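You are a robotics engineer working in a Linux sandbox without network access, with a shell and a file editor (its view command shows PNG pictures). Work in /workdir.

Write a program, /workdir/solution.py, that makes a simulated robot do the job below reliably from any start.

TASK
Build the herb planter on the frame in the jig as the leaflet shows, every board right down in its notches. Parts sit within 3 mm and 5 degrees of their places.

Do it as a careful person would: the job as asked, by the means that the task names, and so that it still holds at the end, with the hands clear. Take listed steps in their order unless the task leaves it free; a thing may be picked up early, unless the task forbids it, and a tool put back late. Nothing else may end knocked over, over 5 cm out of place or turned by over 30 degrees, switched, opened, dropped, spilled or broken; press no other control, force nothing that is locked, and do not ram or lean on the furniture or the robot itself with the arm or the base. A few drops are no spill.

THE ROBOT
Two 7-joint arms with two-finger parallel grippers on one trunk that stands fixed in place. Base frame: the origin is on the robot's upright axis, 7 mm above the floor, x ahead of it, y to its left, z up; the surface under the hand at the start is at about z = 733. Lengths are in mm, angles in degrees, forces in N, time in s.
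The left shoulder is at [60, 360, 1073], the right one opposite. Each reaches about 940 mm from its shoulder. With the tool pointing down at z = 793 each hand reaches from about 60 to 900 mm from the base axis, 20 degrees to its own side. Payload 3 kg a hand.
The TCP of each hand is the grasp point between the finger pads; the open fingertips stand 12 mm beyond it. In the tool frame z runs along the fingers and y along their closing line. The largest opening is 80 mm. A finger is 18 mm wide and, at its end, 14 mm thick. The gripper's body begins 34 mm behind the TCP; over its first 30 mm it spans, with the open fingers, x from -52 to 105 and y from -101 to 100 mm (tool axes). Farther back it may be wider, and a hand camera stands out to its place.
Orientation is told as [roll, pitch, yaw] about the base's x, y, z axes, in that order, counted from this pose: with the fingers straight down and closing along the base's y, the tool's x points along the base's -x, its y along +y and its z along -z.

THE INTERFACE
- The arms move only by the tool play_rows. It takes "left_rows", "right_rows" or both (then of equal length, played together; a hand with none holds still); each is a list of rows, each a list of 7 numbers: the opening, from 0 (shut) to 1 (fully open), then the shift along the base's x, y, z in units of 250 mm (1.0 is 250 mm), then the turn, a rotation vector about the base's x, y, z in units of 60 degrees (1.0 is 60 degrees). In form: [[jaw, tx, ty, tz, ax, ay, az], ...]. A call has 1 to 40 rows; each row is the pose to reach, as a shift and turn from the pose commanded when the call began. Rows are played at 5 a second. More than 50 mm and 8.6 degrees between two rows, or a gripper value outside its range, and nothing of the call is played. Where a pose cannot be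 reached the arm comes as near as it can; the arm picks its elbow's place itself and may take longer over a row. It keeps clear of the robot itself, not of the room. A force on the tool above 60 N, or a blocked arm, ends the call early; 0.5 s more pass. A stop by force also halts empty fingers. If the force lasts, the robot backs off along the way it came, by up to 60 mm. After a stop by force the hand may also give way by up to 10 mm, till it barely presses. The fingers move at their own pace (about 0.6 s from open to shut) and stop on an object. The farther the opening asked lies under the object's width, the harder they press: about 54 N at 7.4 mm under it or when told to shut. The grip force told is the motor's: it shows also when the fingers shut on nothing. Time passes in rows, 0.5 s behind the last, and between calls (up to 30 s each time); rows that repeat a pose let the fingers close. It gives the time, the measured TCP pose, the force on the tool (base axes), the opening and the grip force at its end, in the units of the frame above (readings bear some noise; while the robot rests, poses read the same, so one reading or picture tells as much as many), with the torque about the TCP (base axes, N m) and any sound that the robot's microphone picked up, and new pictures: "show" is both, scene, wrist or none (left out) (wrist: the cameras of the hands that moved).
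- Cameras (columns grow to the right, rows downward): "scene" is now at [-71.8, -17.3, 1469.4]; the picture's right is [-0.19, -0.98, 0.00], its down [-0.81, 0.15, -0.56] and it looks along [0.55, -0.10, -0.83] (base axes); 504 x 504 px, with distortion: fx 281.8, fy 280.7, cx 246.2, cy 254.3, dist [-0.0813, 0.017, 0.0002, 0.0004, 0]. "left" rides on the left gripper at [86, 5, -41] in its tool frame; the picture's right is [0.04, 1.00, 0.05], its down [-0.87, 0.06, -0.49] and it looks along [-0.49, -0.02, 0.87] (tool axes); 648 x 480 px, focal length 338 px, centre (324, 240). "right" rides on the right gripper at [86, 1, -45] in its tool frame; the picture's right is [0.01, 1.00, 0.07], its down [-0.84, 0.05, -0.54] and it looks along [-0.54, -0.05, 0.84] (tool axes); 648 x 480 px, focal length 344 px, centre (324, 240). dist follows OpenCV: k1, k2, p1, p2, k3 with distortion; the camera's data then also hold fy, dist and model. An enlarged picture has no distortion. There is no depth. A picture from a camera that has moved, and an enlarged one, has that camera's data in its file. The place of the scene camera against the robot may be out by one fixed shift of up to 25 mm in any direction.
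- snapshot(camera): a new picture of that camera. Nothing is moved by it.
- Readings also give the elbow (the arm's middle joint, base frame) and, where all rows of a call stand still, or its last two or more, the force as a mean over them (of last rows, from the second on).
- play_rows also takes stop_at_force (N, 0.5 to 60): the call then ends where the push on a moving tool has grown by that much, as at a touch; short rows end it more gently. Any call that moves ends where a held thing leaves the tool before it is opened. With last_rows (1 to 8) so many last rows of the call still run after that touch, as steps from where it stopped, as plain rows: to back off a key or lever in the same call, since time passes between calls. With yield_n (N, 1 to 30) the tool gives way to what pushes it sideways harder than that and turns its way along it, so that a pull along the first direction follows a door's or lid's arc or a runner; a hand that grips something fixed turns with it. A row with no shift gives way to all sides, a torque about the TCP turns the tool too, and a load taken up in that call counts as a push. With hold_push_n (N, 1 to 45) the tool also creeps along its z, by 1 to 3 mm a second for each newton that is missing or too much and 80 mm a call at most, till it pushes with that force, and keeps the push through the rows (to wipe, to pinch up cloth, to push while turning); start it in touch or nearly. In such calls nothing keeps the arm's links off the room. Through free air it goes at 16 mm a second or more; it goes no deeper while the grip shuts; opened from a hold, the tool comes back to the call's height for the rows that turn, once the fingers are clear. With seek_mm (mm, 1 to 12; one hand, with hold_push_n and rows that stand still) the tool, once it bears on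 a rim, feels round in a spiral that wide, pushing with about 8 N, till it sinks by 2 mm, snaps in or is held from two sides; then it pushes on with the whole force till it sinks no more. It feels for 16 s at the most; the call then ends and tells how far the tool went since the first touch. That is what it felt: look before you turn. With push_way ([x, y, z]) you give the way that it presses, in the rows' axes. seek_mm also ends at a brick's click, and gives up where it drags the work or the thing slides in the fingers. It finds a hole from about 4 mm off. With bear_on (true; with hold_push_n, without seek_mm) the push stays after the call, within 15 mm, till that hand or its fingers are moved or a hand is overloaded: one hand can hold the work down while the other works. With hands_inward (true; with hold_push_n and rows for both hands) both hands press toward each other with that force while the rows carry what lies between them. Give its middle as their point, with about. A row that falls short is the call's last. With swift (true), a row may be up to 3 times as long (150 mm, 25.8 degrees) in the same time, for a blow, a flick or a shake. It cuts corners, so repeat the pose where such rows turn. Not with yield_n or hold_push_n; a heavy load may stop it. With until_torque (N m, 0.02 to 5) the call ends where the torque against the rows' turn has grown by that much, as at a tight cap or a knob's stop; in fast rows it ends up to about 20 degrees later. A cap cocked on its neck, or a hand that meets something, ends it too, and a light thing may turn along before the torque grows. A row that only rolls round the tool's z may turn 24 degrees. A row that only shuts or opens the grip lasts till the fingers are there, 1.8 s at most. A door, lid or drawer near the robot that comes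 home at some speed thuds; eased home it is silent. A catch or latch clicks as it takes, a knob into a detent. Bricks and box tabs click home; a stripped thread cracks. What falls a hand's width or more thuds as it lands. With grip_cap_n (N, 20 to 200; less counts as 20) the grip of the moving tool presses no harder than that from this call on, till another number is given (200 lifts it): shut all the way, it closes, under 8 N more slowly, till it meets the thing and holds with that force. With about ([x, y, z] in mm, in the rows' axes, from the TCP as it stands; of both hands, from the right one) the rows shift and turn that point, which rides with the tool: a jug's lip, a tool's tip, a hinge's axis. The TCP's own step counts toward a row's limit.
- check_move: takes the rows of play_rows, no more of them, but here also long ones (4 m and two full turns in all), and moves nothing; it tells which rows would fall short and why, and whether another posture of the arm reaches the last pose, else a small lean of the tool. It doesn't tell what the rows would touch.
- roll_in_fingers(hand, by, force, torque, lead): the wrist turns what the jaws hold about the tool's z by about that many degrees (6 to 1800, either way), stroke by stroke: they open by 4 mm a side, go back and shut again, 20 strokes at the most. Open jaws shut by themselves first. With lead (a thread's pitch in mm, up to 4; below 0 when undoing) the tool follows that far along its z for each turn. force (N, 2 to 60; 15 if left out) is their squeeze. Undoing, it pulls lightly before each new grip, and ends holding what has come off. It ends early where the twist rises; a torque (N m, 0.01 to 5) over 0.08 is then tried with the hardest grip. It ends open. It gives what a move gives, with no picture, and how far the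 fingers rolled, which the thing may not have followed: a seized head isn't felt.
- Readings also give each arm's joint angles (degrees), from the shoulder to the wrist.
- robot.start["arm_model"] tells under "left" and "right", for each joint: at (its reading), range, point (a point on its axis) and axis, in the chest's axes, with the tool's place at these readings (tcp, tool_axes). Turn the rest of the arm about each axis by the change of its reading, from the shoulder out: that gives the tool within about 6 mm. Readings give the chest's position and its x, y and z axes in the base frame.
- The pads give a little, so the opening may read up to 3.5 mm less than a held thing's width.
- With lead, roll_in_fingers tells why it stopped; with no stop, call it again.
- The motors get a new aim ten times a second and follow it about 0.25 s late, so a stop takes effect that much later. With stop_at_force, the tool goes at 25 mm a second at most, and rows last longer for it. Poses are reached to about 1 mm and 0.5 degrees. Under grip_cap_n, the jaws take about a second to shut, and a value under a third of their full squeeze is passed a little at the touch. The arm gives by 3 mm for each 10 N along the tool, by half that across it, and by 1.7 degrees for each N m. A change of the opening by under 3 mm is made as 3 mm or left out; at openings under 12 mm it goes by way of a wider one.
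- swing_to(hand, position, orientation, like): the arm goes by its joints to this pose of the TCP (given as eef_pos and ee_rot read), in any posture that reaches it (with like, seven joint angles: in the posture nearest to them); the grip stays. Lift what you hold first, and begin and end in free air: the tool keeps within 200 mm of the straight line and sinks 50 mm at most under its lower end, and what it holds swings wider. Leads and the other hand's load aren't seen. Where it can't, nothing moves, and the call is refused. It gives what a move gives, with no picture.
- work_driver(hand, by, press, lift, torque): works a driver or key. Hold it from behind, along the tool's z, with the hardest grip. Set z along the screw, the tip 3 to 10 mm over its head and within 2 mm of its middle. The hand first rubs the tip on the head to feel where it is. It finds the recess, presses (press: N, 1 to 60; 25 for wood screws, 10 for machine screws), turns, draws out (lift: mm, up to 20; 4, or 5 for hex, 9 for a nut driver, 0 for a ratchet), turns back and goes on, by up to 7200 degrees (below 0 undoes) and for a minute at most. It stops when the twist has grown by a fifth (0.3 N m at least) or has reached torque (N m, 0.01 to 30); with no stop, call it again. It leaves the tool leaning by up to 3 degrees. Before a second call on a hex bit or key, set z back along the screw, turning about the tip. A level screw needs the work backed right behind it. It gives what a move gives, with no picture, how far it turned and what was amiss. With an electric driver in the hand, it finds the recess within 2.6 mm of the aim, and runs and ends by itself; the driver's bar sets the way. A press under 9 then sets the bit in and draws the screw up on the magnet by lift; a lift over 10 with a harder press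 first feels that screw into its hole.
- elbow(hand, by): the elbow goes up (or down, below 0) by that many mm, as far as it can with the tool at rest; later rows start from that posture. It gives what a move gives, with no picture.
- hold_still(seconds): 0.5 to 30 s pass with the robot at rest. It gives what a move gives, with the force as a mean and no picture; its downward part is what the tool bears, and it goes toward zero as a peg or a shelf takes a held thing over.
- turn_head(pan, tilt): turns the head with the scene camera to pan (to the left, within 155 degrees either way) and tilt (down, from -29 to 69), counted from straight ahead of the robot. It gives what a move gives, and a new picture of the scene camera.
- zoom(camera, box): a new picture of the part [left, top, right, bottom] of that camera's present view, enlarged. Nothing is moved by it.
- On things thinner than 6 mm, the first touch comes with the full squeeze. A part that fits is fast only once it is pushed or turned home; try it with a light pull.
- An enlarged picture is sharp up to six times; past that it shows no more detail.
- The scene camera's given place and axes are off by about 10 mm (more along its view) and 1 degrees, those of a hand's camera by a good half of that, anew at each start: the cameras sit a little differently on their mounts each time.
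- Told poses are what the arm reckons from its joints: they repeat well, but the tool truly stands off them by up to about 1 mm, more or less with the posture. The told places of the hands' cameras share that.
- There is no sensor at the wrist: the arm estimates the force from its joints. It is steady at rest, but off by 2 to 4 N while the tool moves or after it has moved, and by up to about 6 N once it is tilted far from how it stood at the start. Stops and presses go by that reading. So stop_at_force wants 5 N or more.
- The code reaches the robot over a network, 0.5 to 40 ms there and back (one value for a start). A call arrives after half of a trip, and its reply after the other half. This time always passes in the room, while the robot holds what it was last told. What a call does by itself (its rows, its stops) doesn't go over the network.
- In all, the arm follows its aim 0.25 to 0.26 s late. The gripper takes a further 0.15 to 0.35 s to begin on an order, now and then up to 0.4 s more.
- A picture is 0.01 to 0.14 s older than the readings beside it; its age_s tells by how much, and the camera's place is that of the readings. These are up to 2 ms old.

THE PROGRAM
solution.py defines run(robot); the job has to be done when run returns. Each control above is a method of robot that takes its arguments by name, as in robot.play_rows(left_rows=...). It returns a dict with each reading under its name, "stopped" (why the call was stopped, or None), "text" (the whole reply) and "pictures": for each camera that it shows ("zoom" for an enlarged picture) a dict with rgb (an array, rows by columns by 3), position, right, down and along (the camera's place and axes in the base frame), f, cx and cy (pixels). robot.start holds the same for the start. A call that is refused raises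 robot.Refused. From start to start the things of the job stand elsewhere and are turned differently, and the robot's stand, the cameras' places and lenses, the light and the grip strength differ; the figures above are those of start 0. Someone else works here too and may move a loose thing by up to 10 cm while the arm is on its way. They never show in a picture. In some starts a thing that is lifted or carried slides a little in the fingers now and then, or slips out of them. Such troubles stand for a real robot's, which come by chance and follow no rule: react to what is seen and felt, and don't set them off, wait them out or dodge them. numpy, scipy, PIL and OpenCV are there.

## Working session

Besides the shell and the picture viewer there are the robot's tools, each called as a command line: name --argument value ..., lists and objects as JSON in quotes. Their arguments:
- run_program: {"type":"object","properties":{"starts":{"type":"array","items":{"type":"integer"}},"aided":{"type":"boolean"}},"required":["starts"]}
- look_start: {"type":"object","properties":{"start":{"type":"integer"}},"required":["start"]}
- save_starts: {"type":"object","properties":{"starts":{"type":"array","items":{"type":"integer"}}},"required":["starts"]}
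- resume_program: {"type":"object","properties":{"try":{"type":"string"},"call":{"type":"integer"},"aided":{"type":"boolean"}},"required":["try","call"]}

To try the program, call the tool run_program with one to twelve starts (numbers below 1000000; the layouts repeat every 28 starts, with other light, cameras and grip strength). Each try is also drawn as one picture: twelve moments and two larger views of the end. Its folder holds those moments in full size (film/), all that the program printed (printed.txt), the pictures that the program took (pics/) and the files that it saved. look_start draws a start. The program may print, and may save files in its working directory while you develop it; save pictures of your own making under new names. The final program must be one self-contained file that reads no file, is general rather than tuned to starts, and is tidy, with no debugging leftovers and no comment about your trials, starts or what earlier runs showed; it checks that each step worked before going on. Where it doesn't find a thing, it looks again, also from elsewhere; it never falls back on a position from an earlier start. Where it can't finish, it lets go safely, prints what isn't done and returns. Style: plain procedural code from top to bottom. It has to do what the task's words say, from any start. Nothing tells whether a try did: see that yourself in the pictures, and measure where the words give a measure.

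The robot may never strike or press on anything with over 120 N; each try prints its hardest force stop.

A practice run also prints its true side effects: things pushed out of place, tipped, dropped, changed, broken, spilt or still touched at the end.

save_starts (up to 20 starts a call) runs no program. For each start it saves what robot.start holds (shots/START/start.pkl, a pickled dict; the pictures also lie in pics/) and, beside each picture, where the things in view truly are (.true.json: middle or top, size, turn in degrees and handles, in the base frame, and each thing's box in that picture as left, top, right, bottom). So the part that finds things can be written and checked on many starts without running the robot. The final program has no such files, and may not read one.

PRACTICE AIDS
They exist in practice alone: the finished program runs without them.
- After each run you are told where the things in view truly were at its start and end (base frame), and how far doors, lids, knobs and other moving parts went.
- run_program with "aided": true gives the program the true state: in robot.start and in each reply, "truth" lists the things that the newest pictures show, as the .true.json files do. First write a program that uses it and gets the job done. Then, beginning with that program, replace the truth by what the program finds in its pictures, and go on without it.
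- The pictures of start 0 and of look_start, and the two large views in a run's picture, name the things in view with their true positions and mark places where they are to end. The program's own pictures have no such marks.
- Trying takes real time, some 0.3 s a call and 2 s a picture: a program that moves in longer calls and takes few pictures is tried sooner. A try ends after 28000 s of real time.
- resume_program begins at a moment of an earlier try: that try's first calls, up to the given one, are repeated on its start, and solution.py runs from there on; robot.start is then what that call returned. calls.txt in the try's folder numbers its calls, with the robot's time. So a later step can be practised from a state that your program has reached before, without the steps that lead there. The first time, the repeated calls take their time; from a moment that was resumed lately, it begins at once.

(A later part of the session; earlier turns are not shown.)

```bash
cd /workdir && cat src/f_find.py src/h_plan.py
```

```text
# ---------------------------------------------------------------- finding things on the bench

CELL = 2.0
GRID = np.stack(np.meshgrid(np.arange(150, 1250, CELL), np.arange(-1100, 1100, CELL)), axis=-1)
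LEAFLET_LEAN = 29.0
POSTURES = [(kind, roll) for kind in ("slat", "long", "short", "strip", "cap") for roll in (0, 90)] + [("strip", -90)]


def cells(points):
    return (np.asarray(points)[..., :2] - GRID[0, 0]) / CELL


def around(item, x0, x1, y0, y1):
    """The map's cells within these bounds in the item's own axes."""
    local = (GRID - item.pose[:2, 3]) @ item.pose[:2, :2]
    return np.all((local > (x0, y0)) & (local < (x1, y1)), axis=2)


def carve(views, measure, height):
    """A map of the least that any view shows of a measure at this height: tall things leave only their footprint."""
    points = np.dstack([GRID, np.full(GRID.shape[:2], world.bench + height)])
    least = np.full(GRID.shape[:2], np.nan, np.float32)
    for view in views:
        image = np.where(finger_mask(view), np.nan, measure(view)).astype(np.float32)
        least = np.fmin(least, sample(image, project(view, points)[0], np.nan))
    return least


def wood_map(views):
    """1 on wood, -1 on the bare bench, 0 where it is neither or unseen."""
    return np.clip(np.nan_to_num(carve(views, woodness, 11.5) / 0.09), -1, 1)


def wood_near_jig(views):
    return np.where(around(world.jig, -660, 660, -395, 420), wood_map(views), 0)


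def erase(wood, item):
    outline = cv2.convexHull(cells(corners(solid(item), 2.0)).reshape(-1, 2).round().astype(np.int32))
    cv2.fillConvexPoly(wood, outline, -1.0)


def blobs(mask, width):
    """The places of the mask's patches that are at least this wide, largest first."""
    disc = cv2.getStructuringElement(cv2.MORPH_ELLIPSE, (int(width / CELL) | 1,) * 2)
    labels, _ = ndimage.label(cv2.morphologyEx(np.uint8(mask), cv2.MORPH_OPEN, disc))
    patches = [GRID[box][labels[box] == n + 1] for n, box in enumerate(ndimage.find_objects(labels))]
    return sorted(patches, key=len, reverse=True)


def best_rectangles(wood, blob, sizes):
    """For each size the (score, x, y, yaw) on the blob with most wood inside and least around; 2 is perfect."""
    middle = cells((blob.min(axis=0) + blob.max(axis=0)) / 2)
    radius = int(np.linalg.norm(cells(blob) - middle, axis=1).max() + 25)
    own = np.zeros_like(wood)
    own[tuple(cells(blob).round().astype(int).T[::-1])] = 1
    best = [(-9.0, 0, 0, 0)] * len(sizes)
    for yaw in np.arange(0, 180, 2.0):
        to_map = (shift(*middle) @ turn(z=yaw) @ shift(-radius, -radius))[:2, [0, 1, 3]]
        patch, inside = (cv2.warpAffine(image, to_map, (2 * radius,) * 2, flags=cv2.WARP_INVERSE_MAP | cv2.INTER_LINEAR)
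                         for image in (wood, own))
        for n, size in enumerate(sizes):
            inner = (np.array(size) / CELL).astype(int) | 1
            core, whole = (cv2.boxFilter(patch, -1, tuple(map(int, k)), normalize=False) for k in (inner, inner + 6))
            score = core / inner.prod() - (whole - core) / ((inner + 6).prod() - inner.prod()) - 9 * (inside < 0.5)
            _, top, _, spot = cv2.minMaxLoc(score)
            best[n] = max(best[n], (top, *(to_map @ (*spot, 1) * CELL + GRID[0, 0]), yaw))
    return best


def best_views(views, pose, count):
    """The views nearest to a pose among those that have it in the picture."""
    def badness(view):
        outside = np.abs(project(view, pose[:3, 3])[0] - view.centre) > view.centre
        return apart(view.told, pose)[0] + 300 * outside.any()
    return sorted(views, key=badness)[:count]


def fit_on_bench(item, views, blockers, span=8.0):
    free = np.array([1, 1, 0, 0, 0, 0.5] if up_axis(item) == 2 else [1, 0, 1, 0, 0.5, 0])
    return fit(search(item, views, blockers, free * span), views, blockers, free * 5 + 0.02)


def ranked(guesses, views, blockers):
    """The guesses fitted to the views, the likeliest first."""
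    views = best_views(views, guesses[0].pose, 6)
    return sorted((fit_on_bench(guess, views, blockers) for guess in guesses), key=lambda guess: -guess.evidence)


def find_parts(views, known):
    """The loose parts that explain the wood in the views, apart from the known things."""
    wood, choices, tried = wood_near_jig(views), [], set()
    for item in known:
        erase(wood, item)
    sizes = [2 * world.shapes[kind].half[[0, 2 if roll else 1]] for kind, roll in POSTURES]
    while fresh := [b for b in blobs(wood > 0.6, 6) if 150 < len(b) < 15000 and b.tobytes() not in tried]:
        for blob in fresh:
            tried.add(blob.tobytes())
            matches = zip(POSTURES, best_rectangles(wood, blob, sizes))
            guesses = [on_bench(kind, *place, roll) for (kind, roll), (score, *place) in matches if score > 0.75]
            if guesses and (guesses := ranked(guesses, views, solid(*known, *(c[0] for c in choices))))[0].score > 0.35:
                choices.append(guesses[:4])
                erase(wood, guesses[0])
    for guesses in choices:
        guesses[:] = ranked(guesses, views, solid(*known, *(c[0] for c in choices if c is not guesses)))
    return [guesses[0] for guesses in choices if guesses[0].score > 0.4]


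def find_jig(views, wood):
    """The jig, told by its outline on the bench, and the frame in it; the long parts' length gives the kit's size."""
    outlines = [sorted(cv2.minAreaRect(np.float32(blob))[1]) for blob in blobs(wood > 0.6, 6)]
    lengths = [length - CELL for width, length in outlines if width < 50 and 200 < length < 280]
    if not lengths or not (patches := blobs(cv2.blur(wood, (9, 9)) > 0.3, 120)):
        return []
    set_scale(np.median(lengths) / 240)
    score, x, y, yaw = max(best_rectangles(wood, blob, [2 * world.shapes["jig"].half[:2]])[0] for blob in patches)
    place = shift(x, y, world.bench) @ turn(z=yaw - 180)
    frames = [fit_on_bench(thing("frame", place @ shift(*offset)), best_views(views, place, 4), solid())
              for offset in itertools.product((-14, 0, 14), repeat=2)]
    frame = max(frames, key=lambda guess: guess.score)
    return [thing("jig", frame.pose), frame] if score > 1.05 and frame.score > 0.33 else []


def find_leaflet(views):
    """The white card that leans back behind the jig, found by its foot on the bench."""
    def darkness(view):
        blue, red = view.smooth[..., 2], redness(view)
        return np.median(blue[red < np.percentile(red, 25)]) / (blue + 1)

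    def white_beside(line, y):
        return sample(white, cells(apply(line @ shift(y=y), np.outer(along, (1, 0, 0)))))

    white = np.clip(np.nan_to_num(0.8 - carve(views, darkness, 2)) / 0.3, 0, 1) * (carve(views, redness, 2) < 0.15)
    along = np.arange(-480, 480, CELL)
    lines = (world.jig.pose @ shift(0, y, 2) @ turn(z=yaw / 2) for y in range(150, 420, 2) for yaw in range(-24, 25))
    foot = max(lines, key=lambda line: np.sum(white_beside(line, 2) - white_beside(line, -2)))
    runs = ndimage.label(ndimage.median_filter(white_beside(foot, 5), 5) > 0.5)[0]
    card = max((along[runs == n + 1] for n in range(runs.max())), key=len, default=[])
    if len(card) * CELL < 250:
        return []
    world.shapes["leaflet"] = make_shape([block(card[0], card[-1], 0, 60, 0, 400)], (0, 0, 0), 1.0)
    return [thing("leaflet", foot @ turn(x=-LEAFLET_LEAN))]


# ---------------------------------------------------------------- finding parts that lean or lie on other things

def stray_edges(view, known):
    """The longest straight edges of wood in the view that none of the known things explains, as pairs of rays."""
    detector, wood = cv2.createLineSegmentDetector(), woodness(view)
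    images = view.rgb[..., 0], np.uint8(np.clip(128 + 300 * wood, 0, 255))
    ends = np.concatenate([detector.detect(np.ascontiguousarray(image))[0] for image in images]).reshape(-1, 2, 2)
    ends = ends[np.linalg.norm(ends[:, 1] - ends[:, 0], axis=1) > 22]
    stray = cv2.dilate(np.uint8(wood > 0.06), np.ones((7, 7)))
    stray[finger_mask(view) | silhouette(view, solid(*of_kind("leaflet", known)))] = 0
    for item in known:
        pixels, depth = project(view, apply(item.pose, world.shapes[item.kind].edges))
        cv2.polylines(stray, list(pixels[depth.min(axis=1) > 30].round().astype(np.int32)), False, 0, 2)
    along = np.linspace(0, 1, 12)[:, None]
    ends = ends[sample(stray, ends[:, :1] * (1 - along) + ends[:, 1:] * along).mean(axis=1) > 0.4]
    ends = ends[np.argsort(np.linalg.norm(ends[:, 1] - ends[:, 0], axis=1))[-50:]]
    return rays(view, ends.reshape(-1, 2)).reshape(-1, 2, 3) @ camera(view)[:3, :3].T


def stray_lines(views, known):
    """Lines in space, as their two ends, on which stray edges of several views agree; the surest first."""
    edges = [stray_edges(view, known) for view in views]
    owner = np.repeat(np.arange(len(views)), [len(pairs) for pairs in edges])
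    edges, eyes = np.concatenate(edges), np.array([camera(view)[:3, 3] for view in views])[owner]
    ahead, along = edges.mean(axis=1), (edges[:, 1] - edges[:, 0]) / 2
    normals = np.cross(ahead, along) / np.linalg.norm(np.cross(ahead, along), axis=1, keepdims=True)
    axes = np.stack([normals, *(v / np.sum(v ** 2, axis=1, keepdims=True) for v in (along, ahead))], axis=1)

    def cover(lines, numbers):
        """The share of each line that the edge with this number lies over."""
        off, aside, depth = np.einsum("nij,nkj->ink", axes[numbers], lines - eyes[numbers, None])
        share = np.ptp(np.clip(aside / depth, -1, 1), axis=1) / (np.ptp(aside / depth, axis=1) + 1e-9)
        return share * np.all(np.abs(off) < depth / 300, axis=1)

    a, b = np.nonzero((owner[:, None] != owner) & (np.abs(normals @ normals.T) < 0.97))
    reach = np.sum((eyes[b] - eyes[a]) * normals[b], axis=1)[:, None] / np.einsum("nkj,nj->nk", edges[a], normals[b])
    lines = eyes[a, None] + reach[..., None] * edges[a]
    local = apply(inverse(world.jig.pose), lines)
    lines = lines[np.all((local > (-660, -395, -3)) & (local < (660, 330, 230)), axis=(1, 2)) & (cover(lines, b) > 0.6)]
    in_plane = [np.all(np.abs((lines - eye) @ normal) < 2, axis=1) for eye, normal in zip(eyes, normals)]
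    edge, line = np.nonzero(np.atleast_2d(in_plane))
    shares, lengths = cover(lines[line], edge), np.linalg.norm(lines[:, 1] - lines[:, 0], axis=1)
    while len(lines):
        votes = np.zeros((len(lines), len(views)))
        np.maximum.at(votes, (line, owner[edge]), shares)
        support = (votes.sum(axis=1) - 2) * np.sqrt(lengths)
        if support.max() < 6:
            return
        yield lines[np.argmax(support)]
        shares[np.isin(edge, edge[(line == np.argmax(support)) & (shares > 0)])] = 0


def part_along(line, kind, views, blockers):
    """The best fit of such a part with one of its long edges on the line."""
    length, across, height = world.shapes[kind].half
    way = line[1] - line[0]
    on_line = (shift(*line.mean(axis=0)) @ turn(z=np.degrees(np.arctan2(way[1], way[0])))
               @ turn(y=-np.degrees(np.arctan2(way[2], np.hypot(*way[:2])))))
    views, play_room = best_views(views, on_line, 7), max(length - np.linalg.norm(way) / 2, 0)
    guesses = [thing(kind, on_line @ turn(x=roll) @ shift(0, side * across, face * height))
               for roll in range(0, 360, 12) for side in (-1, 1) for face in ((-1, 1) if kind == "strip" else (1,))]
    guesses = [fit(guess, views, blockers, [0.1] * 6, reaches=(5,)) for guess in guesses
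               if guess.pose[2, 3] > world.bench + 4]
    guesses = [thing(kind, guess.pose @ shift(along)) for guess in sorted(guesses, key=lambda guess: -guess.evidence)[:3]
               for along in np.linspace(-play_room, play_room, int(play_room / 12) + 2)]
    guesses = [fit(search(guess, views, blockers, [14, 0, 0, 0, 0, 0]), views, blockers, [5] * 6, reaches=(6, 4, 3, 3))
               for guess in guesses]
    return max(guesses, key=lambda guess: guess.evidence)


# ---------------------------------------------------------------- planning

def hand_is_clear(tool, jaw, boxes, margin=0.0):
    room = gaps(placed(hand_boxes(jaw), tool), boxes, margin + 5) - margin
    return room[:8].min() > 1.2 and room[8:].min() > 4


def arm_fits(hand, tool, boxes):
    """Whether the arm reaches the pose with the drum of its wrist joint clear of the boxes."""
    x, y, _ = forearm(hand, tool)[1]
    joint = tool @ turn(z=np.degrees(np.arctan2(y, x))) @ shift(-88, 0, -207)
    return in_reach(hand, tool) and gaps(placed(wrist_boxes(), joint), boxes, 5).min() > 4


def free_opening(tool, width, boxes):
    """The widest useful opening round a part of this width at which the hand touches nothing, or None."""
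    if not hand_is_clear(tool, width + 3, boxes):
        return None
    return next(width + extra for extra in (16, 10, 6, 3) if hand_is_clear(tool, width + 2 * extra - 3, boxes))


@functools.cache
def grasps(kind, on_side):
    """Ways to take such a part from above, best first; tool is the tool's pose against the part's level pose."""
    shape = world.shapes[kind]
    length, across, height = shape.half[[0, 2, 1] if on_side else [0, 1, 2]]
    own = placed(shape.boxes, turn(x=90 * on_side))
    gaps_in_rim = {"long": [END_X], "short": [WALL_Y], "strip": [END_X, 55]}.get(kind, []) if on_side else []
    offsets = [*np.arange(0, length - 16, 11.5 * world.scale), length - 9]
    offsets = [o for o in offsets if all(abs(o - at * world.scale) > 14 for at in gaps_in_rim)]
    deepest = min(18.0, 2 * height - 2.5)
    depths = [deepest] + [depth * world.scale - 1.5 for depth in (10.8, 7.3, 5.7) if depth < deepest]
    best_offset, best_pitch = (23, 20) if length > 100 else (0, 10) if length > 60 else (0, 0)
    found = []
    for offset, pitch, roll, depth in itertools.product({*offsets, *np.negative(offsets)}, range(-20, 41, 10),
                                                        (0, -6, 6, -11, 11), depths):
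        tool = turn(x=roll) @ turn(y=pitch) @ DOWN
        tips = corners(placed(finger_boxes(2 * across + 6), tool))[..., 2].min(axis=1)[[0, 4]]
        aside = (depth / 2 + tips.min()) * np.tan(np.radians(roll))
        tool = shift(-offset + 6 * np.sin(np.radians(pitch)), aside, height - depth - tips.min()) @ tool
        width = np.abs(tool[1:3, 1]) @ (2 * across, depth)
        hold = depth - np.ptp(tips) - 6 * abs(np.sin(np.radians(pitch)))
        if hold > 2 and gaps(placed(hand_boxes(80)[8:], tool), own).min() > 5:
            cost = abs(offset - best_offset) / 30 + abs(pitch - best_pitch) / 15 + abs(roll) / 3 + 20 / hold
            found += [SimpleNamespace(tool=turn(z=yaw) @ tool, width=width, cost=cost, hold=hold, square=not roll,
                                      central=abs(offset) < 0.5 * length) for yaw in (0, 180)]
    return sorted(found, key=lambda grasp: grasp.cost)


def can_seat(hand, tool, seat, spare=0.0):
    """Whether the hand can come down to this pose over the seat, with so much to spare."""
    low = shift(z=-spare) @ tool
    return (tool[2, 2] < -0.7 and in_reach(hand, low) and in_reach(hand, shift(z=70) @ tool, 6.0)
            and hand_is_clear(low, 2 * half(seat)[1] + 2 * spare, obstacles(*world.loose), -1))


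def way_into_seat(hand, grip, seat, spare=0.0):
    """The seat's pose, turned as the hand can best serve it with the part at grip, and the tool's pose there; or None."""
    ways = [(pose, pose @ inverse(grip)) for pose in (seat.pose @ turned for turned in symmetries(seat.kind))]
    return min((way for way in ways if can_seat(hand, way[1], seat, spare)), key=lambda way: strain(hand, way[1]), default=None)


def seating_cost(hand, seat):
    """The least that it costs this hand to put a part into the seat."""
    least = 30.0
    for grasp in grasps(seat.kind, False):
        if grasp.cost < least and grasp.square and grasp.central:
            if way := way_into_seat(hand, inverse(grasp.tool), seat, 2.0):
                least = min(least, grasp.cost + strain(hand, way[1]))
    return least


def way_to_hand_over(giver, kind, grip):
    """The giver's pose, the part's pose and the taker's grasp for turning the part up between the hands; or None."""
    taker = OTHER[giver]
    station = shift(490, 0, world.bench + 225) @ turn(x=-45 * SIDE[taker])
    for turned in symmetries(kind):
        tool = station @ turned @ inverse(grip)
        if tool[2, 2] < -0.3 and at_ease(giver, tool):
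            boxes = placed(hand_boxes(2 * world.shapes[kind].half[2] + 12), tool)
            for grasp in grasps(kind, False):
                taking = station @ grasp.tool
                if (grasp.square and grasp.hold > 8 and at_ease(taker, taking)
                        and hand_is_clear(taking, grasp.width + 16, boxes, HAND_GAP)):
                    return tool, station, grasp
    return None


def backed_off(part, distance):
    """The shift that draws the fingers off the part: upward, along the faces that they grip."""
    across = level_pose(part)[:3, 1]
    way = (0, 0, 1) - across[2] * across
    return shift(*distance * way / np.linalg.norm(way))


def untried(tool):
    """Whether this pose differs from those at which the hand has failed lately."""
    return all(np.any(np.greater(apart(tool, failed), (30, 15))) for failed in world.failed)


def open_grasps(part, others, limit=np.inf):
    """The grasps of the part that a hand reaches without touching anything, as (grasp, hand, tool, opening)."""
    boxes, level = obstacles(*others), level_pose(part)
    approach = [backed_off(part, distance) for distance in (20, 45, 70)]
    hands = [hand for hand in HANDS if np.linalg.norm(part.pose[:3, 3] - shoulder(hand)) < 1080]
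    for grasp, hand in itertools.product(grasps(part.kind, up_axis(part) == 1), hands):
        if grasp.cost > limit:
            return
        tool = level @ grasp.tool
        if in_reach(hand, tool) and (jaw := free_opening(tool, grasp.width, boxes)):
            if untried(tool) and arm_fits(hand, tool, boxes) and all(hand_is_clear(up @ tool, jaw, boxes) for up in approach):
                yield grasp, hand, tool, jaw


def plan_pick(part, seat=None):
    """The best grasp of the part, preferring one that serves its next step; or None."""
    if gaps(placed(solid(part), shift(z=8)), scenery(*without(part, world.loose))).min() < -4:
        return None
    best = SimpleNamespace(cost=np.inf)
    least = 0 if right_way_up(part) else 1.5
    for grasp, hand, tool, jaw in open_grasps(part, without(part, world.loose)):
        if grasp.cost + least >= best.cost:
            break
        grip = inverse(tool) @ part.pose
        cost = grasp.cost + 6 / (jaw - grasp.width) + strain(hand, tool)
        if cost + least >= best.cost:
            continue
        if right_way_up(part):
            way = seat and grasp.square and grasp.central and way_into_seat(hand, grip, seat, 2.0)
            cost += strain(hand, way[1]) if way else seat.cost + 2.5 if seat else 0
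        else:
            way = grasp.square and grasp.hold > 6 and way_to_hand_over(hand, part.kind, grip)
            cost += way[2].cost / 2 + (not way[2].central) if way else 7
        if cost < best.cost:
            best = SimpleNamespace(hand=hand, part=part, grasp=grasp, grip=grip, jaw=jaw, cost=cost, serves=bool(way))
    return best if best.cost < np.inf else None


def plan_slide(part, limit):
    """Hand, tool pose and shift for sliding the part under the fingertips to where a grasp costs under limit."""
    others = without(part, world.loose)
    boxes, level = obstacles(*others), level_pose(part)
    length, height = half(part)[[0, up_axis(part)]]
    usual = grasps(part.kind, up_axis(part) == 1)[0]
    touches, least_gap = [], min(gaps(solid(part), boxes[1:]).min() - 0.5, 5)
    for hand, along, pitch, yaw in itertools.product(HANDS, (0, -0.4, 0.4, -0.75, 0.75), (15, 28, 40), range(0, 181, 15)):
        spot = apply(level, (along * length, 0, height))
        out = spot - shoulder(hand)
        tool = (shift(*spot) @ turn(z=np.degrees(np.arctan2(out[1], out[0])) - yaw * SIDE[hand]) @ turn(y=pitch)
                @ shift(-9, 0, 12) @ DOWN)
        if arm_fits(hand, tool, boxes) and hand_is_clear(tool, 0, boxes, 2) and untried(tool):
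            touches.append((strain(hand, tool) + 0.5 * abs(along), hand, tool))
    for _, hand, tool in sorted(touches, key=lambda touch: touch[0])[:3]:
        pulls = []
        for angle in np.radians(range(0, 360, 15)):
            for distance in range(10, 161, 10):
                pull = shift(distance * np.cos(angle), distance * np.sin(angle))
                if not (gaps(placed(solid(part), pull), boxes[1:]).min() > least_gap and arm_fits(hand, pull @ tool, boxes)
                        and hand_is_clear(pull @ tool, 0, boxes)):
                    break
                room = gaps(placed(hand_boxes(usual.width + 12), pull @ level @ usual.tool), boxes[1:])
                too_far = max(posture(hand, shift(*(pull @ level)[:3, 3]) @ DOWN)[0] - 680, 0)
                pulls.append((too_far - min(room[8:].min(), 15) - 8 * min(room[:8].min(), 3) + 0.1 * distance, pull))
        for _, pull in sorted(pulls, key=lambda pull: pull[0])[:3]:
            if any(open_grasps(thing(part.kind, pull @ part.pose), others, limit)):
                return hand, tool, pull
    return None


def free_spot(hand, next_hand):
    """The tool pose that sets the held part down on open bench that the next hand reaches; or None."""
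    part = thing(world.held[hand].kind, DOWN @ world.held[hand].pose)
    lying = inverse(part.pose) @ level_pose(part)
    boxes = obstacles(*world.loose)
    keep_off = placed(boxes_from((-235, 235, -175, 900, 0, 100)), world.jig.pose)
    spots = apply(world.jig.pose, [(x, y, 0) for x in range(-560, 561, 20) for y in range(-350, 100, 20)])
    spots = [spot for spot in spots if all(280 < np.linalg.norm((spot - shoulder(h))[:2]) < 740 for h in (hand, next_hand))]
    spots.sort(key=lambda spot: np.hypot(spot[0] - 430, spot[1] - 420 * SIDE[hand] * (hand == next_hand)))
    for room, spot, yaw in itertools.product((36, 22, 12), spots, (90, 0, 30, 60, 120, 150)):
        place = shift(*spot) @ shift(z=half(part)[up_axis(part)]) @ turn(z=heading(world.jig.pose) + yaw)
        body = solid(thing(part.kind, place @ inverse(lying)))
        outline = apply(place @ inverse(lying), world.shapes[part.kind].points)
        if (sample(world.bare, cells(outline)).min() > room and apply(inverse(world.jig.pose), outline)[:, 1].min() > -365
                and gaps(body, keep_off).min() > 0 and gaps(body, boxes[1:], 50).min() > room):
            tools = [place @ turn(z=flip) @ inverse(world.held[hand].pose @ lying) for flip in (0, 180)]
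            for tool in sorted(tools, key=lambda tool: strain(hand, tool)):
                if (all(arm_fits(hand, pose, boxes) and strain(hand, pose) < 1 for pose in (tool, shift(z=60) @ tool))
                        and tool[2, 2] < -0.5 and hand_is_clear(tool, 60, boxes, -3)):
                    return tool
    return None
```

```bash
cd /workdir && cat src/z_dev.py mk.py t43.py ev.sh sh.sh; ls runs | tail -40
```

```text
# ================= dev harness
import pickle, time, copy, traceback, os
np.set_printoptions(precision=2,suppress=True,linewidth=200)
class _Proxy:
    def __init__(s,r): s._r=r; s.n=0; s.start=r.start; s.Refused=r.Refused; s.truth=r.start.get('truth'); s.t=0
    def __getattr__(s,name):
        f=getattr(s._r,name)
        def call(**k):
            s.n+=1
            r=f(**k)
            s.t=r.get('time',s.t)
            if r.get('truth'): s.truth=r['truth']
            if name=='play_rows' and (r.get('sound') or 'heard' in r['text'] or 'sound' in r['text']): note('SOUND',[l for l in r['text'].split('\n') if 'sound' in l or 'heard' in l])
            if name=='play_rows' and r['stopped'] and 'stop_at_force' not in k: note('STOP',r['stopped'])
            return r
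        return call
def note(*a):
    print(f"{world.robot.n:4d} {world.robot.t:6.1f}",*[round(float(x),2) if isinstance(x,(float,np.floating)) else x for x in a],file=_LOG,flush=True)
def _state():
    return {k:v for k,v in vars(world).items() if k not in('robot','reply','shapes','bare')}|{'leaflet_shape':world.shapes.get('leaflet')}
def _dump(x):
    with open('states.pkl','ab') as f: pickle.dump(x,f)
def checkpoint():
    note('--- checkpoint',len(world.built),'elbows',world.reply['left_elbow'],world.reply['right_elbow'])
    _dump(('cp',world.robot.n,_state(),cv2.imencode('.png',np.uint8(np.minimum(world.bare,60)))[1],{k:world.robot.start[k] for k in('arm_model','chest position')}))
    if len(world.built)>=STOP_AT or _SET[0]>MAX_SETBACKS: raise GiveUp('dev stop')
_snap=snap
def snap(hand):
    v=_snap(hand)
    _dump(('view',world.robot.n,_state(),{k:x for k,x in vars(v).items() if k not in('rgb','smooth')},world.robot.truth))
    return v
_SET=[0]; _again=survey_again
def survey_again(k=0):
    _SET[0]+=1
    if _SET[0]<=MAX_SETBACKS: _again(k)
_play=play; _D=SimpleNamespace(rng=None,left=None,n=0,at=[],picks=0)
def play(hand,poses,**o):
    if _D.left is not None and world.held[hand] and not o and poses[0] is not poses[-1]:
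        if _D.left<len(poses):
            i=_D.left; _D.left=None
            if i: _play(hand,poses[:i])
            note('TEST DROP',world.held[hand].kind,held_part(hand).pose[:3,3])
            world.jaw[hand]=opening(hand)+5; _play(hand,(poses[i:]+poses[-1:]*3)[:4]); set_jaw(hand,0); _D.n+=1
            return False
        _D.left-=len(poses)
    return _play(hand,poses,**o)
_pick=pick
def pick(plan):
    if _D.rng is None:
        _D.rng=np.random.default_rng(int(abs(world.jig.pose[0,3]*1000))+DROPS)
        _D.at=list(_D.rng.choice(np.arange(1,21),DROPS,replace=False))
    _D.picks+=1; _D.left=None
    _pick(plan)
    if _D.picks in _D.at: _D.left=int(_D.rng.integers(0,16))
def scenes():
    global STOP_AT
    rng=_D.rng=np.random.default_rng(int(abs(world.jig.pose[0,3]*1000))); STOP_AT=int(rng.choice([0,0,1,2,3,4,5,7,9,11]))
    try: _build()
    except GiveUp: pass
    done=[]
    for k in range(3):
        for p in rng.permutation(world.loose):
            if all(np.linalg.norm(p.pose[:2,3]-d)>230 for d in done) and right_way_up(p) and (plan:=plan_pick(p)) and plan.cost<6: break
        else: break
        try:
            pick(plan); hand=plan.hand
            goal=at_height(world.aim[hand],world.bench+150+10*len(world.built)); goal[:2,3]=world.jig.pose[:2,3]; goal=goal@turn(z=rng.uniform(-30,30))
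            n=len(waypoints(hand,world.aim[hand],route(hand,goal))); _D.left=int(n*rng.uniform(*[(0,.4),(.1,.6),(.6,1)][k]))
            travel(hand,goal)
        except Setback as e: note('SETBACK',e)
        done.append(world.aim[plan.hand][:2,3]); world.held[plan.hand]=None; world.just_surveyed=True
    STOP_AT=99; checkpoint(); survey_again(); checkpoint()
_build=build
def build(): scenes() if DROPS<0 else _build()
_run=run
def run(robot):
    global _LOG
    _LOG=open('log.txt','w')
    robot=_Proxy(robot)
    try:
        if RESUME:
            _,n,st,bare,start=pickle.loads(RESUME)
            robot.start=dict(robot.start)|start; robot.n=n
            world.shapes={'leaflet':st.pop('leaflet_shape')}; vars(world).update(st); set_scale(world.scale)
            world.bare=np.float32(cv2.imdecode(bare,0)); world.robot=robot; world.reply=robot.start
            if 'left_eef_pos' not in world.reply: world.reply=robot.hold_still(seconds=0.5)
            try: build()
            except GiveUp as e: print('gave up',e)
            clear_hands()
        else: _run(robot)
    except Exception:
        note(traceback.format_exc())
        print('CRASH')
    note('END',len(world.built))
    print(' '*3000)
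# build solution.py: mk.py final | mk.py [stop=N] [set=N] [resume=DIR:CALL]
import sys,glob,pickle
a=dict(x.split('=') for x in sys.argv[1:] if '=' in x)
src=''.join(open(f).read() for f in sorted(glob.glob('/workdir/src/[a-m]_*.py')))
def records(d):
    with open(d+'/states.pkl','rb') as f:
        while True:
            try: yield pickle.load(f)
            except EOFError: return
if __name__=='__main__':
    if 'final' in sys.argv:
        src=''.join(l for l in src.splitlines(True) if '#DBG' not in l)
        import re
        src=re.sub(r'\n+(?=# -{20})','\n\n\n',src); src=re.sub(r'\n{4,}','\n\n\n',src)
    else:
        res=None
        if 'resume' in a:
            d,n=a['resume'].split(':'); res=pickle.dumps([r for r in records('/workdir/runs/'+d) if r[0]=='cp' and r[1]==int(n)][0])
        src+=open('/workdir/src/z_dev.py').read()+f"\nSTOP_AT={a.get('stop',99)}; MAX_SETBACKS={a.get('set',99)}; DROPS={a.get('drops',0)}; RESUME={res!r}\n"
    compile(src,'solution.py','exec'); open('/workdir/solution.py','w').write(src); print(len(src.splitlines()),'lines')
# true offsets of built parts (aided runs) in the surveyed frame's axes
from rv import *
np.set_printoptions(precision=1,suppress=True,linewidth=200)
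KIND={'floor slat':'slat','long notched board':'long','short notched board':'short','dowelled strip':'strip','dark cap rail':'cap'}
def offsets(run):
    V=[r for r in mk.records('/workdir/runs/'+run) if r[0]=='view']; setworld(V[-1][2])
    if len(world.built)<18: return
    out=[]; seats=[]
    for k in range(19):
        world.built=list(seats); seats.append(next_seat()); s=seats[-1]; got=[np.nan]*3
        for r in V[::-1]:
            c=[apply(inverse(world.frame.pose),t['centre'])-apply(inverse(world.frame.pose),s.pose[:3,3])-(0,0,7.6*(s.kind=='strip')) for t in r[4] or [] if KIND.get(t['name'])==s.kind]
            c=[x for x in c if np.linalg.norm(x)<8]
            if c: got=c[0]; break
        out.append(got)
    return np.array(out)
if __name__=='__main__':
    A=[]
    for d in sys.argv[1:]:
        try: o=offsets(d[5:])
        except Exception as e: continue
        if o is None: continue
        m=(o[3::2]+o[4::2])/2; A.append(m)
        print(d[5:],'x',m[:,0],'y',m[[0,3,6,7],1],'max %.1f'%np.nanmax(np.linalg.norm(o[:,:2]-m[0,:2],axis=1)),np.nanargmax(np.linalg.norm(o[:,:2]-m[0,:2],axis=1)))
    A=np.array(A); print(np.nanmean(A,0).T,np.nanstd(A,0).T,np.nanstd(A-A[:,:1],0).T,sep='\n')
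# events of a run: ev.sh 016
for d in runs/$1_start*; do echo "== $d: $(grep -c PICK $d/log.txt) picks, $(grep -c 'HAND OVER' $d/log.txt) handovers, $(grep -c SLIDE $d/log.txt) slides; $(head -c 2000 $d/printed.txt | grep -v '^ *$' | tail -1 | cut -c1-100)"; grep -E "SETBACK|WOUND|TEST DROP|STOP|SHORT|SWING|DETOUR|SOUND|Error|END|loose|passed its limit|FALLEN" $d/log.txt | sed 's/; the commanded pose.*//; s/  */ /g' | cut -c1-${2:-190}; done
awk -v a=$2 -v b=$3 '$1>=a && $1<=b' runs/$1/log.txt | grep -v "checkpoint\|hover" | sed 's/stopped in row.*asked.*/STOPPED/; s/  */ /g; s/np.float64//g; s/\([0-9]\.[0-9][0-9]\)[0-9]*/\1/g' | cut -c1-150
023_start65
023_start68
023_start73
023_start95
024_start114
024_start115
024_start116
024_start117
024_start118
024_start119
024_start120
024_start121
024_start122
024_start123
024_start124
024_start125
025_start120
025_start126
025_start127
025_start128
025_start129
025_start130
025_start131
025_start140
025_start141
025_start142
025_start143
025_start144
026_start145
026_start146
026_start147
026_start148
026_start149
026_start150
026_start151
026_start152
026_start153
026_start156
026_start157
026_start159
```

```bash
cd /workdir && cat rv.py sv.py t37.py | head -120; ls runs/026_start146; grep -E "planter|SEATED|feel|in hand" runs/026_start146/log.txt | grep -B6 -A0 -E "SEATED" | sed 's/stopped in row.*asked.*/STOPPED/; s/  */ /g' | cut -c1-140 | tail -130
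```

```text
# helpers to load the views of a run: from rv import *; R=runviews('010_start18'); v=use(R[call])
from dev import *
import mk,json
def runviews(d):
    d='/workdir/runs/'+d
    pics=[p for p in sorted(glob.glob(d+'/pics/*.png'),key=lambda p:int(p.split('/')[-1].split('_')[0])) if not p.split('/')[-1].startswith('000')]
    recs=[r for r in mk.records(d) if r[0]=='view']
    pics=pics[-len(recs):] if len(pics)>=len(recs) else pics
    return {r[1]:(r,p) for r,p in zip(recs,pics)}
def setworld(st):
    world.failed=[]
    st=dict(st); ls=st.pop('leaflet_shape'); world.shapes={'leaflet':ls}; vars(world).update(st)
    if 'scale' in st: set_scale(world.scale)
def mkview(rp):
    r,p=rp; rgb=np.asarray(Image.open(p).convert('RGB'))
    return SimpleNamespace(rgb=rgb,smooth=cv2.GaussianBlur(np.float32(rgb),(0,0),0.8),truth=r[4],**r[3])
def use(rp):
    setworld(rp[0][2]); return mkview(rp)
def cps(d): return {r[1]:r for r in mk.records('/workdir/runs/'+d) if r[0]=='cp'}
def usecp(r):
    setworld(r[2]); world.bare=np.float32(cv2.imdecode(r[3],0)); world.robot=SimpleNamespace(start=r[4])
def note(*a): print(*a)
if __name__=='__main__':
    R=runviews(sys.argv[1]); ims=[]
    for c in sys.argv[2:]:
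        v=use(R[int(c)]); its=[*world.fixed[:2],*world.built,*world.loose]
        if world.held[v.hand]: its.append(thing(world.held[v.hand].kind,v.tool@world.held[v.hand].pose))
        k=2 if len(sys.argv)<4 else 1.25 if len(sys.argv)<7 else 0.85
        ims.append(draw(v,its,k))
    n=1 if len(ims)==1 else 2 if len(ims)<5 else 3
    while len(ims)%n: ims.append(ims[0]*0)
    Image.fromarray(np.vstack([np.hstack(ims[i:i+n]) for i in range(0,len(ims),n)])).save('/tmp/v.png')
# survey views of a run: surveys(run) -> list of (views, checkpoint after)
from rv import *
import dev
dev.note=note
def surveys(run):
    R=runviews(run); C=cps(run); out=[]; cur=[]
    ends=[int(l.split()[0]) for l in open(f'/workdir/runs/{run}/log.txt') if ' loose [' in l]
    last=0
    for e in ends:
        ks=[k for k in R if last<k<=e and R[k][0][3]['told'][2,3]>1090 and R[k][0][3]['jaw']>59]
        c=[k for k in C if k>=e]
        if c: out.append((ks,min(c)))
        last=e
    return R,C,out
def loadsurvey(run,i=-1):
    R,C,S=surveys(run); ks,c=S[i]; usecp(C[c]); grasps.cache_clear()
    return [mkview(R[k]) for k in ks]
def truths(views):
    T={}
    for v in views:
        for t in v.truth or []:
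            if t['name'] in NAME: T[(t['name'],*np.round(np.array(t['centre'])/3))]=t
    out=[]
    for t in T.values():
        if all(np.linalg.norm(np.subtract(t['centre'],u['centre']))>4 for u in out): out.append(t)
    return out
def showmap(views,items,path='/tmp/m.png',k=1):
    w=wood_map(views); im=np.dstack([np.uint8(127+127*w)]*3)
    for it in items:
        cv2.polylines(im,[cv2.convexHull(cells(corners(solid(it))).reshape(-1,2).round().astype(np.int32))],True,(255,0,0),1)
    im=im.transpose(1,0,2)[::-1,::-1]; Image.fromarray(im).save(path); return im
# replay in-hand and seated measures
from rv import *
import dev,re
N=[]
dev.note=lambda *a:N.append(a)
A=[];B=[]
for d in sys.argv[1:]:
    run=d[5:]; R=runviews(run)
    for l in open(d+'/log.txt'):
        c=int(l.split()[0]) if l.split() and l.split()[0].isdigit() else -1
        if ' in hand ' in l:
            old=[float(x) for x in re.sub(r'[\[\]]',' ',l.split('in hand')[1]).split()]
            v=use(R[c]); dev.snap=lambda h:v; held=world.held[v.hand]
            it=thing(held.kind,v.tool@held.pose); P,px,n=visible_edges(v,it,solid()); pl=pulls(v,P,px,n); k=np.sum(np.abs(pl@it.pose[:3,0])>0.3*np.linalg.norm(pl,axis=1))
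            measure_grip(v.hand); new=N[-1]
            A.append((old[0],new[1][0],k))
            if max(abs(old[0]),abs(new[1][0]))>1.5: print(run,c,held.kind,k,np.array(old),new[1],np.array(new[2:]))
        if 'SEATED' in l:
            kk=l.split()[3]; old=[float(x) for x in re.sub(r'[\[\]]',' ',l.split(kk)[1]).split()][1:]
            if old[-1]<.3: continue
            ks=[k for k in R if k<=c][-2:]; views=[use(R[k]) for k in ks]; seat=next_seat()
            for view in views:
                back = inverse(planter_offset(view, seat, solid(seat)))
                view.told, view.tool = back @ view.told, back @ view.tool
            seen = fit(thing(seat.kind, seat.pose), views, scenery(), [2, 2, 2, 1, 2, 2], reaches=(7, 5, 3, 3))
            new=np.concatenate(difference(inverse(seat.pose) @ seen.pose, np.eye(4))); B.append((*old[:6],*new))
            if max(np.abs(old[:3]).max(),np.abs(new[:3]).max())>1.5: print('SEAT',run,c,kk,np.array(old),new)
A=np.array(A);B=np.array(B); print(len(A),A.std(0),np.bincount(np.int64(A[:,2]))[:12],B.std(0))
calls.txt
film
film.png
log.txt
pics
printed.txt
solution.py
states.pkl
 128 201.3 planter [ 0.17 -0.13 0.18 0.02 0.02 -0.02] 0.78
 128 201.3 SEATED slat 2 [0.31 0.49 0.13] [0.49 0.02 0.37] 0.82
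--
 136 214.3 in hand [ 0.22 0.13 -1.29 -0.22 -0.69 -0.18] 0.72 0.72
 138 215.5 in hand [-0.03 -0.04 0.27 0.04 0.12 0.04] 0.77 0.77
 138 215.5 planter [ 0.18 0.66 0.66 -0.03 0.03 -0.07] 0.83
 140 220.0 feel [ 0.19 -0.02 1.95 -0.39 0. -0.23] [-2.5, 0.1, 2.9] None
 145 224.3 planter [ 0.02 0.55 0.44 -0.02 -0.01 -0.04] 0.84
 145 224.3 planter [ 0.05 0.69 0.19 -0.06 -0.02 0.07] 0.83
 145 224.3 SEATED long 3 [-0.18 0.2 0.18] [0.03 0.22 0.2 ] 0.8
--
 154 240.3 in hand [ 0.17 0.03 -0.93 0.14 0.08 -0.04] 0.77 0.77
 156 241.4 in hand [ 0.02 -0.04 0.24 0.11 -0.08 -0.03] 0.78 0.78
 156 241.4 planter [ 0.14 0.52 0.42 -0.04 -0.05 0.08] 0.81
 158 246.0 feel [ 0.23 0.17 2.9 -0.03 0.13 -0.05] [-3.5, -2.4, 7.5] None
 163 250.3 planter [ 0.02 0.3 0.44 -0. -0. 0.08] 0.82
 163 250.3 planter [ 0.07 0.29 0.51 -0.01 -0.02 0.08] 0.76
 163 250.3 SEATED long 4 [-0.36 0.65 -0.22] [0.15 0.02 0.02] 0.85
--
 172 263.5 in hand [-0.03 -0.05 -0.08 -0.27 -0.48 0.1 ] 0.73 0.73
 174 264.6 in hand [-0.04 0.08 0.09 0.12 0.11 -0.07] 0.75 0.75
 174 264.6 planter [ 0.17 -0.01 0.23 -0.01 0.02 0.09] 0.85
 176 268.6 feel [ 0. -0.29 2.84 -0.11 0.16 0.16] [-1.7, -1.8, 7.4] None
 181 272.9 planter [-0.34 -0.04 0.57 0.02 -0. 0.05] 0.82
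 181 272.9 planter [-0.06 0.31 0.49 0.04 -0.02 0.04] 0.8
 181 272.9 SEATED short 5 [ 0.65 -0.15 -0.03] [0.16 0.03 0.1 ] 0.73
--
 192 292.3 in hand [ 0.2 -0.05 -0.35 0.01 -0.6 0.08] 0.75 0.75
 194 293.5 in hand [ 0.01 0.08 -0.02 0.25 -0.03 -0.02] 0.75 0.75
 194 293.5 planter [ 0.31 0.34 0.09 0.02 -0.11 0.09] 0.8
 196 297.4 feel [ 0.58 -0.54 2.92 -0.13 0.47 -0.17] [0.8, 1.3, 7.0] None
 201 301.7 planter [ 0.37 0.19 0.36 0.08 -0.06 0.08] 0.78
 201 301.7 planter [ 0.13 -0.01 0.6 0.06 -0.06 -0.11] 0.65
 201 301.7 SEATED short 6 [ 0.51 -0.26 -0.25] [-0.21 0.06 -0.01] 0.71
--
 212 323.4 in hand [-0.32 -0.03 -0.73 0.28 0.34 -0.09] 0.75 0.75
 214 324.5 in hand [-0.03 -0.04 -0.21 0. 0.12 -0.02] 0.75 0.75
 214 324.5 planter [ 0.48 0.33 1.27 0.07 0.06 -0.18] 0.77
 216 328.5 feel [ 0.4 -0.34 1.16 -0.42 -0.17 -0.05] [0.1, 0.8, 1.0] None
 221 332.7 planter [ 0.23 0.32 1.37 0.06 0.05 -0.1 ] 0.77
 221 332.7 planter [ 0.53 0.07 0.8 -0.05 0.06 0.01] 0.75
 221 332.7 SEATED long 7 [ 0.12 0.36 -0.36] [-0.3 0.04 -0.06] 0.8
--
 232 350.9 in hand [ 0.19 -0.13 0.31 0.02 0.63 0.06] 0.71 0.71
 234 352.1 in hand [-0.03 0.04 0.14 -0.08 0.04 -0.05] 0.72 0.72
 234 352.1 planter [0.16 0.71 0.21 0.02 0.02 0.05] 0.78
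 236 356.2 feel [ 0.92 -0.86 3.4 -0.47 0.1 -0.03] [-0.8, 3.8, 5.1] None
 241 360.5 planter [ 0.06 0.6 -0.18 0.02 0.13 0.02] 0.76
 241 360.5 planter [ 0.41 1.08 -0.52 -0.01 0.02 0.05] 0.77
 241 360.5 SEATED long 8 [0.63 0.01 0.36] [-0.41 -0.03 0.03] 0.74
--
 251 377.8 in hand [ 0.35 -0. -0.84 0.04 -0.23 0.24] 0.75 0.75
 253 378.9 in hand [ 0. 0.05 0.06 0.03 0.03 -0.1 ] 0.77 0.77
 253 378.9 planter [ 0.31 -0.11 0.57 -0.01 0.29 0.06] 0.74
 255 382.8 feel [ 0.34 -0.28 2.41 -0.15 0.03 -0.14] [-1.8, 0.0, 3.9] None
 260 387.2 planter [ 0.43 -0.01 0.38 0.01 0.32 0.03] 0.75
 260 387.2 planter [ 0.15 -0.02 0.7 -0.11 0.3 0.01] 0.71
 260 387.2 SEATED short 9 [ 0.67 -0.12 -0.29] [ 0.53 -0.28 -0.07] 0.77
--
 279 416.0 in hand [-0.28 0.15 0.32 0.33 -0.15 0.46] 0.69 0.69
 281 417.2 in hand [ 0.05 -0.02 0. -0.12 -0.01 0. ] 0.66 0.66
 281 417.2 planter [0.61 0.21 0.44 0.13 0.14 0.13] 0.72
 283 421.1 feel [ 0.62 -0.55 3.04 -0.13 -0.18 0.07] [-1.7, 2.4, 5.2] None
 288 425.6 planter [0.54 0.11 0.11 0.04 0.11 0.1 ] 0.75
 288 425.6 planter [ 0.43 -0.06 0.03 -0.06 0.1 -0.01] 0.66
 288 425.6 SEATED short 10 [-0.09 -0.25 0.17] [0.17 0.04 0.17] 0.71
--
 299 444.2 in hand [-0.32 -0.15 -0.2 0.15 0.12 -0.2 ] 0.73 0.73
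 301 445.4 in hand [-0.02 0.06 -0.06 0.07 0.09 0.05] 0.74 0.74
 301 445.4 planter [ 0.08 0.25 0.45 0.05 0.06 -0.01] 0.76
 303 449.3 feel [ 0.64 0.09 2.76 -0.16 0.02 0.23] [-0.4, 0.3, 2.6] None
 308 453.7 planter [-0.35 0.27 0.34 0.02 -0.02 0.05] 0.76
 308 453.7 planter [-0.41 0.71 0.22 -0.19 -0.02 0.1 ] 0.72
 308 453.7 SEATED long 11 [-0.05 -0. -0.13] [0.05 0.1 0.3 ] 0.75
--
 342 508.6 in hand [-0.01 -0.15 2.02 0.1 -1.4 -0.17] 0.69 0.74
 344 509.8 in hand [-0.41 0.02 -1.47 -0.07 0.98 0.05] 0.76 0.76
 344 509.8 planter [ 0.04 0.19 0.32 -0.05 0.01 0.1 ] 0.77
 346 513.7 feel [ 0.31 0.36 3.37 0.32 -0.13 0.18] [-2.0, -1.2, 6.2] None
 351 518.0 planter [-0.54 0.58 0.04 -0.03 -0.1 -0.04] 0.77
 351 518.0 planter [-0.01 0.47 0.3 -0.09 -0.13 0.05] 0.73
 351 518.0 SEATED long 12 [-0.32 0.12 -0.06] [-0.07 0.2 0.42] 0.79
--
 363 539.1 in hand [ 0.13 -0.01 -1.06 -0.17 -0.76 -0.05] 0.75 0.74
 365 540.3 in hand [-0.03 0.04 0.09 0.08 0.1 -0.02] 0.76 0.76
 365 540.3 planter [ 0.33 0.54 0.54 -0.04 -0.16 -0.04] 0.79
 367 544.2 feel [ 0.48 0.24 2.32 -0.16 -0.28 0.03] [-1.6, 0.7, 4.0] None
 372 548.6 planter [-0.04 0.58 0.72 -0.16 -0.29 -0.13] 0.74
 372 548.6 planter [ 0.21 0.43 0.82 -0.02 -0.29 -0.1 ] 0.72
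 372 548.6 SEATED short 13 [ 0.45 -0.31 -0.47] [-0.38 0.36 0.13] 0.8
--
 397 592.3 in hand [-0.28 -0.04 0.08 -0.37 -0.34 0.05] 0.66 0.68
 399 593.5 in hand [ 0.06 -0.01 0.21 0.01 -0.26 -0.04] 0.65 0.65
 399 593.5 planter [ 0.84 0.59 -0.11 -0.07 0.03 -0.17] 0.68
 401 597.4 feel [ 0.29 -0.34 3.71 -0.03 -0.52 0.2 ] [0.4, 1.9, 7.5] None
 406 601.9 planter [ 0.77 0.32 0.04 0.08 0.13 -0.15] 0.72
 406 601.9 planter [ 0.77 0.25 0.63 -0.12 0.28 -0.13] 0.65
 406 601.9 SEATED short 14 [ 0.31 -0.1 -0.21] [-0.25 -0.12 0.18] 0.72
--
 432 648.7 in hand [-0.26 -0.11 0.68 0.01 -0.68 -0.01] 0.65 0.65
 434 649.9 in hand [ 0.01 -0.03 0.25 -0. -0.16 -0.01] 0.66 0.66
 434 649.9 planter [-0.14 0.22 0.83 0.19 -0.2 -0.13] 0.7
 436 653.8 feel [ 0.83 0.47 3.3 0.63 -0.13 0.18] [-1.4, -0.4, 4.5] None
 441 658.1 planter [-0.59 0.01 0.92 0.09 -0.26 -0.03] 0.72
 441 658.1 planter [-0.26 0.23 0.48 -0.01 -0.2 -0.05] 0.72
 441 658.1 SEATED strip 15 [-0.56 0.28 0.03] [-0.05 0.17 0.07] 0.74
--
 451 674.1 in hand [-0.57 -0.1 1.12 0.03 -0.88 -0.11] 0.65 0.64
 453 675.3 in hand [ 0.02 -0. 0.22 0.02 -0.1 -0.01] 0.66 0.66
 453 675.3 planter [-0.53 0.12 0.07 0.1 -0.22 -0.02] 0.75
 455 679.2 feel [ 0.66 1.01 4.03 0.98 -0.3 -0.08] [-2.5, -0.4, 6.6] None
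 460 683.5 planter [-1.21 0.72 0.31 -0.09 -0.34 -0.24] 0.72
 460 683.5 planter [-0.61 0.43 0.33 -0.09 -0.21 -0.16] 0.68
 460 683.5 SEATED strip 16 [-0.91 0.01 0.34] [-0.61 0.31 0.17] 0.78
--
 485 727.3 in hand [-0.26 -0.02 0.96 -0. 0.39 0.21] 0.63 0.64
 487 728.5 in hand [ 0.01 0.03 0.44 -0. 0.29 -0.02] 0.67 0.67
 487 728.5 planter [-0.98 0.26 0.13 0.08 -0.28 -0.03] 0.69
 489 732.2 feel [0.93 0.47 4.18 0.88 0.03 0.22] [-1.4, -1.7, 6.8] None
 494 736.6 planter [-1.31 0.05 -0.09 0.04 -0.39 -0.09] 0.7
 494 736.6 planter [-1.06 0.32 -0.91 -0.07 -0.29 -0.23] 0.75
 494 736.6 SEATED cap 17 [-0.71 0.07 1.23] [-0.36 0.16 0.22] 0.72
--
 506 754.4 in hand [ 0.09 -0.1 1.08 0.04 -0.68 -0.13] 0.66 0.66
 508 755.5 in hand [-0.02 -0.05 0.48 0.04 -0.32 -0.03] 0.65 0.65
 508 755.5 planter [-1.75 0.75 -0. -0.14 -0.45 -0.22] 0.68
 510 759.3 feel [ 0.62 -0.12 4.01 0.74 -0.3 -0.07] [-1.3, -1.9, 7.3] None
 515 763.6 planter [-2.06 0.78 -0.07 -0.13 -0.42 -0.32] 0.68
 515 763.6 planter [-0.71 0.13 0.33 -0.04 -0.08 -0.08] 0.6
 515 763.6 SEATED cap 18 [-0.42 0.62 1.45] [-0.6 0.36 -0.03] 0.63
```

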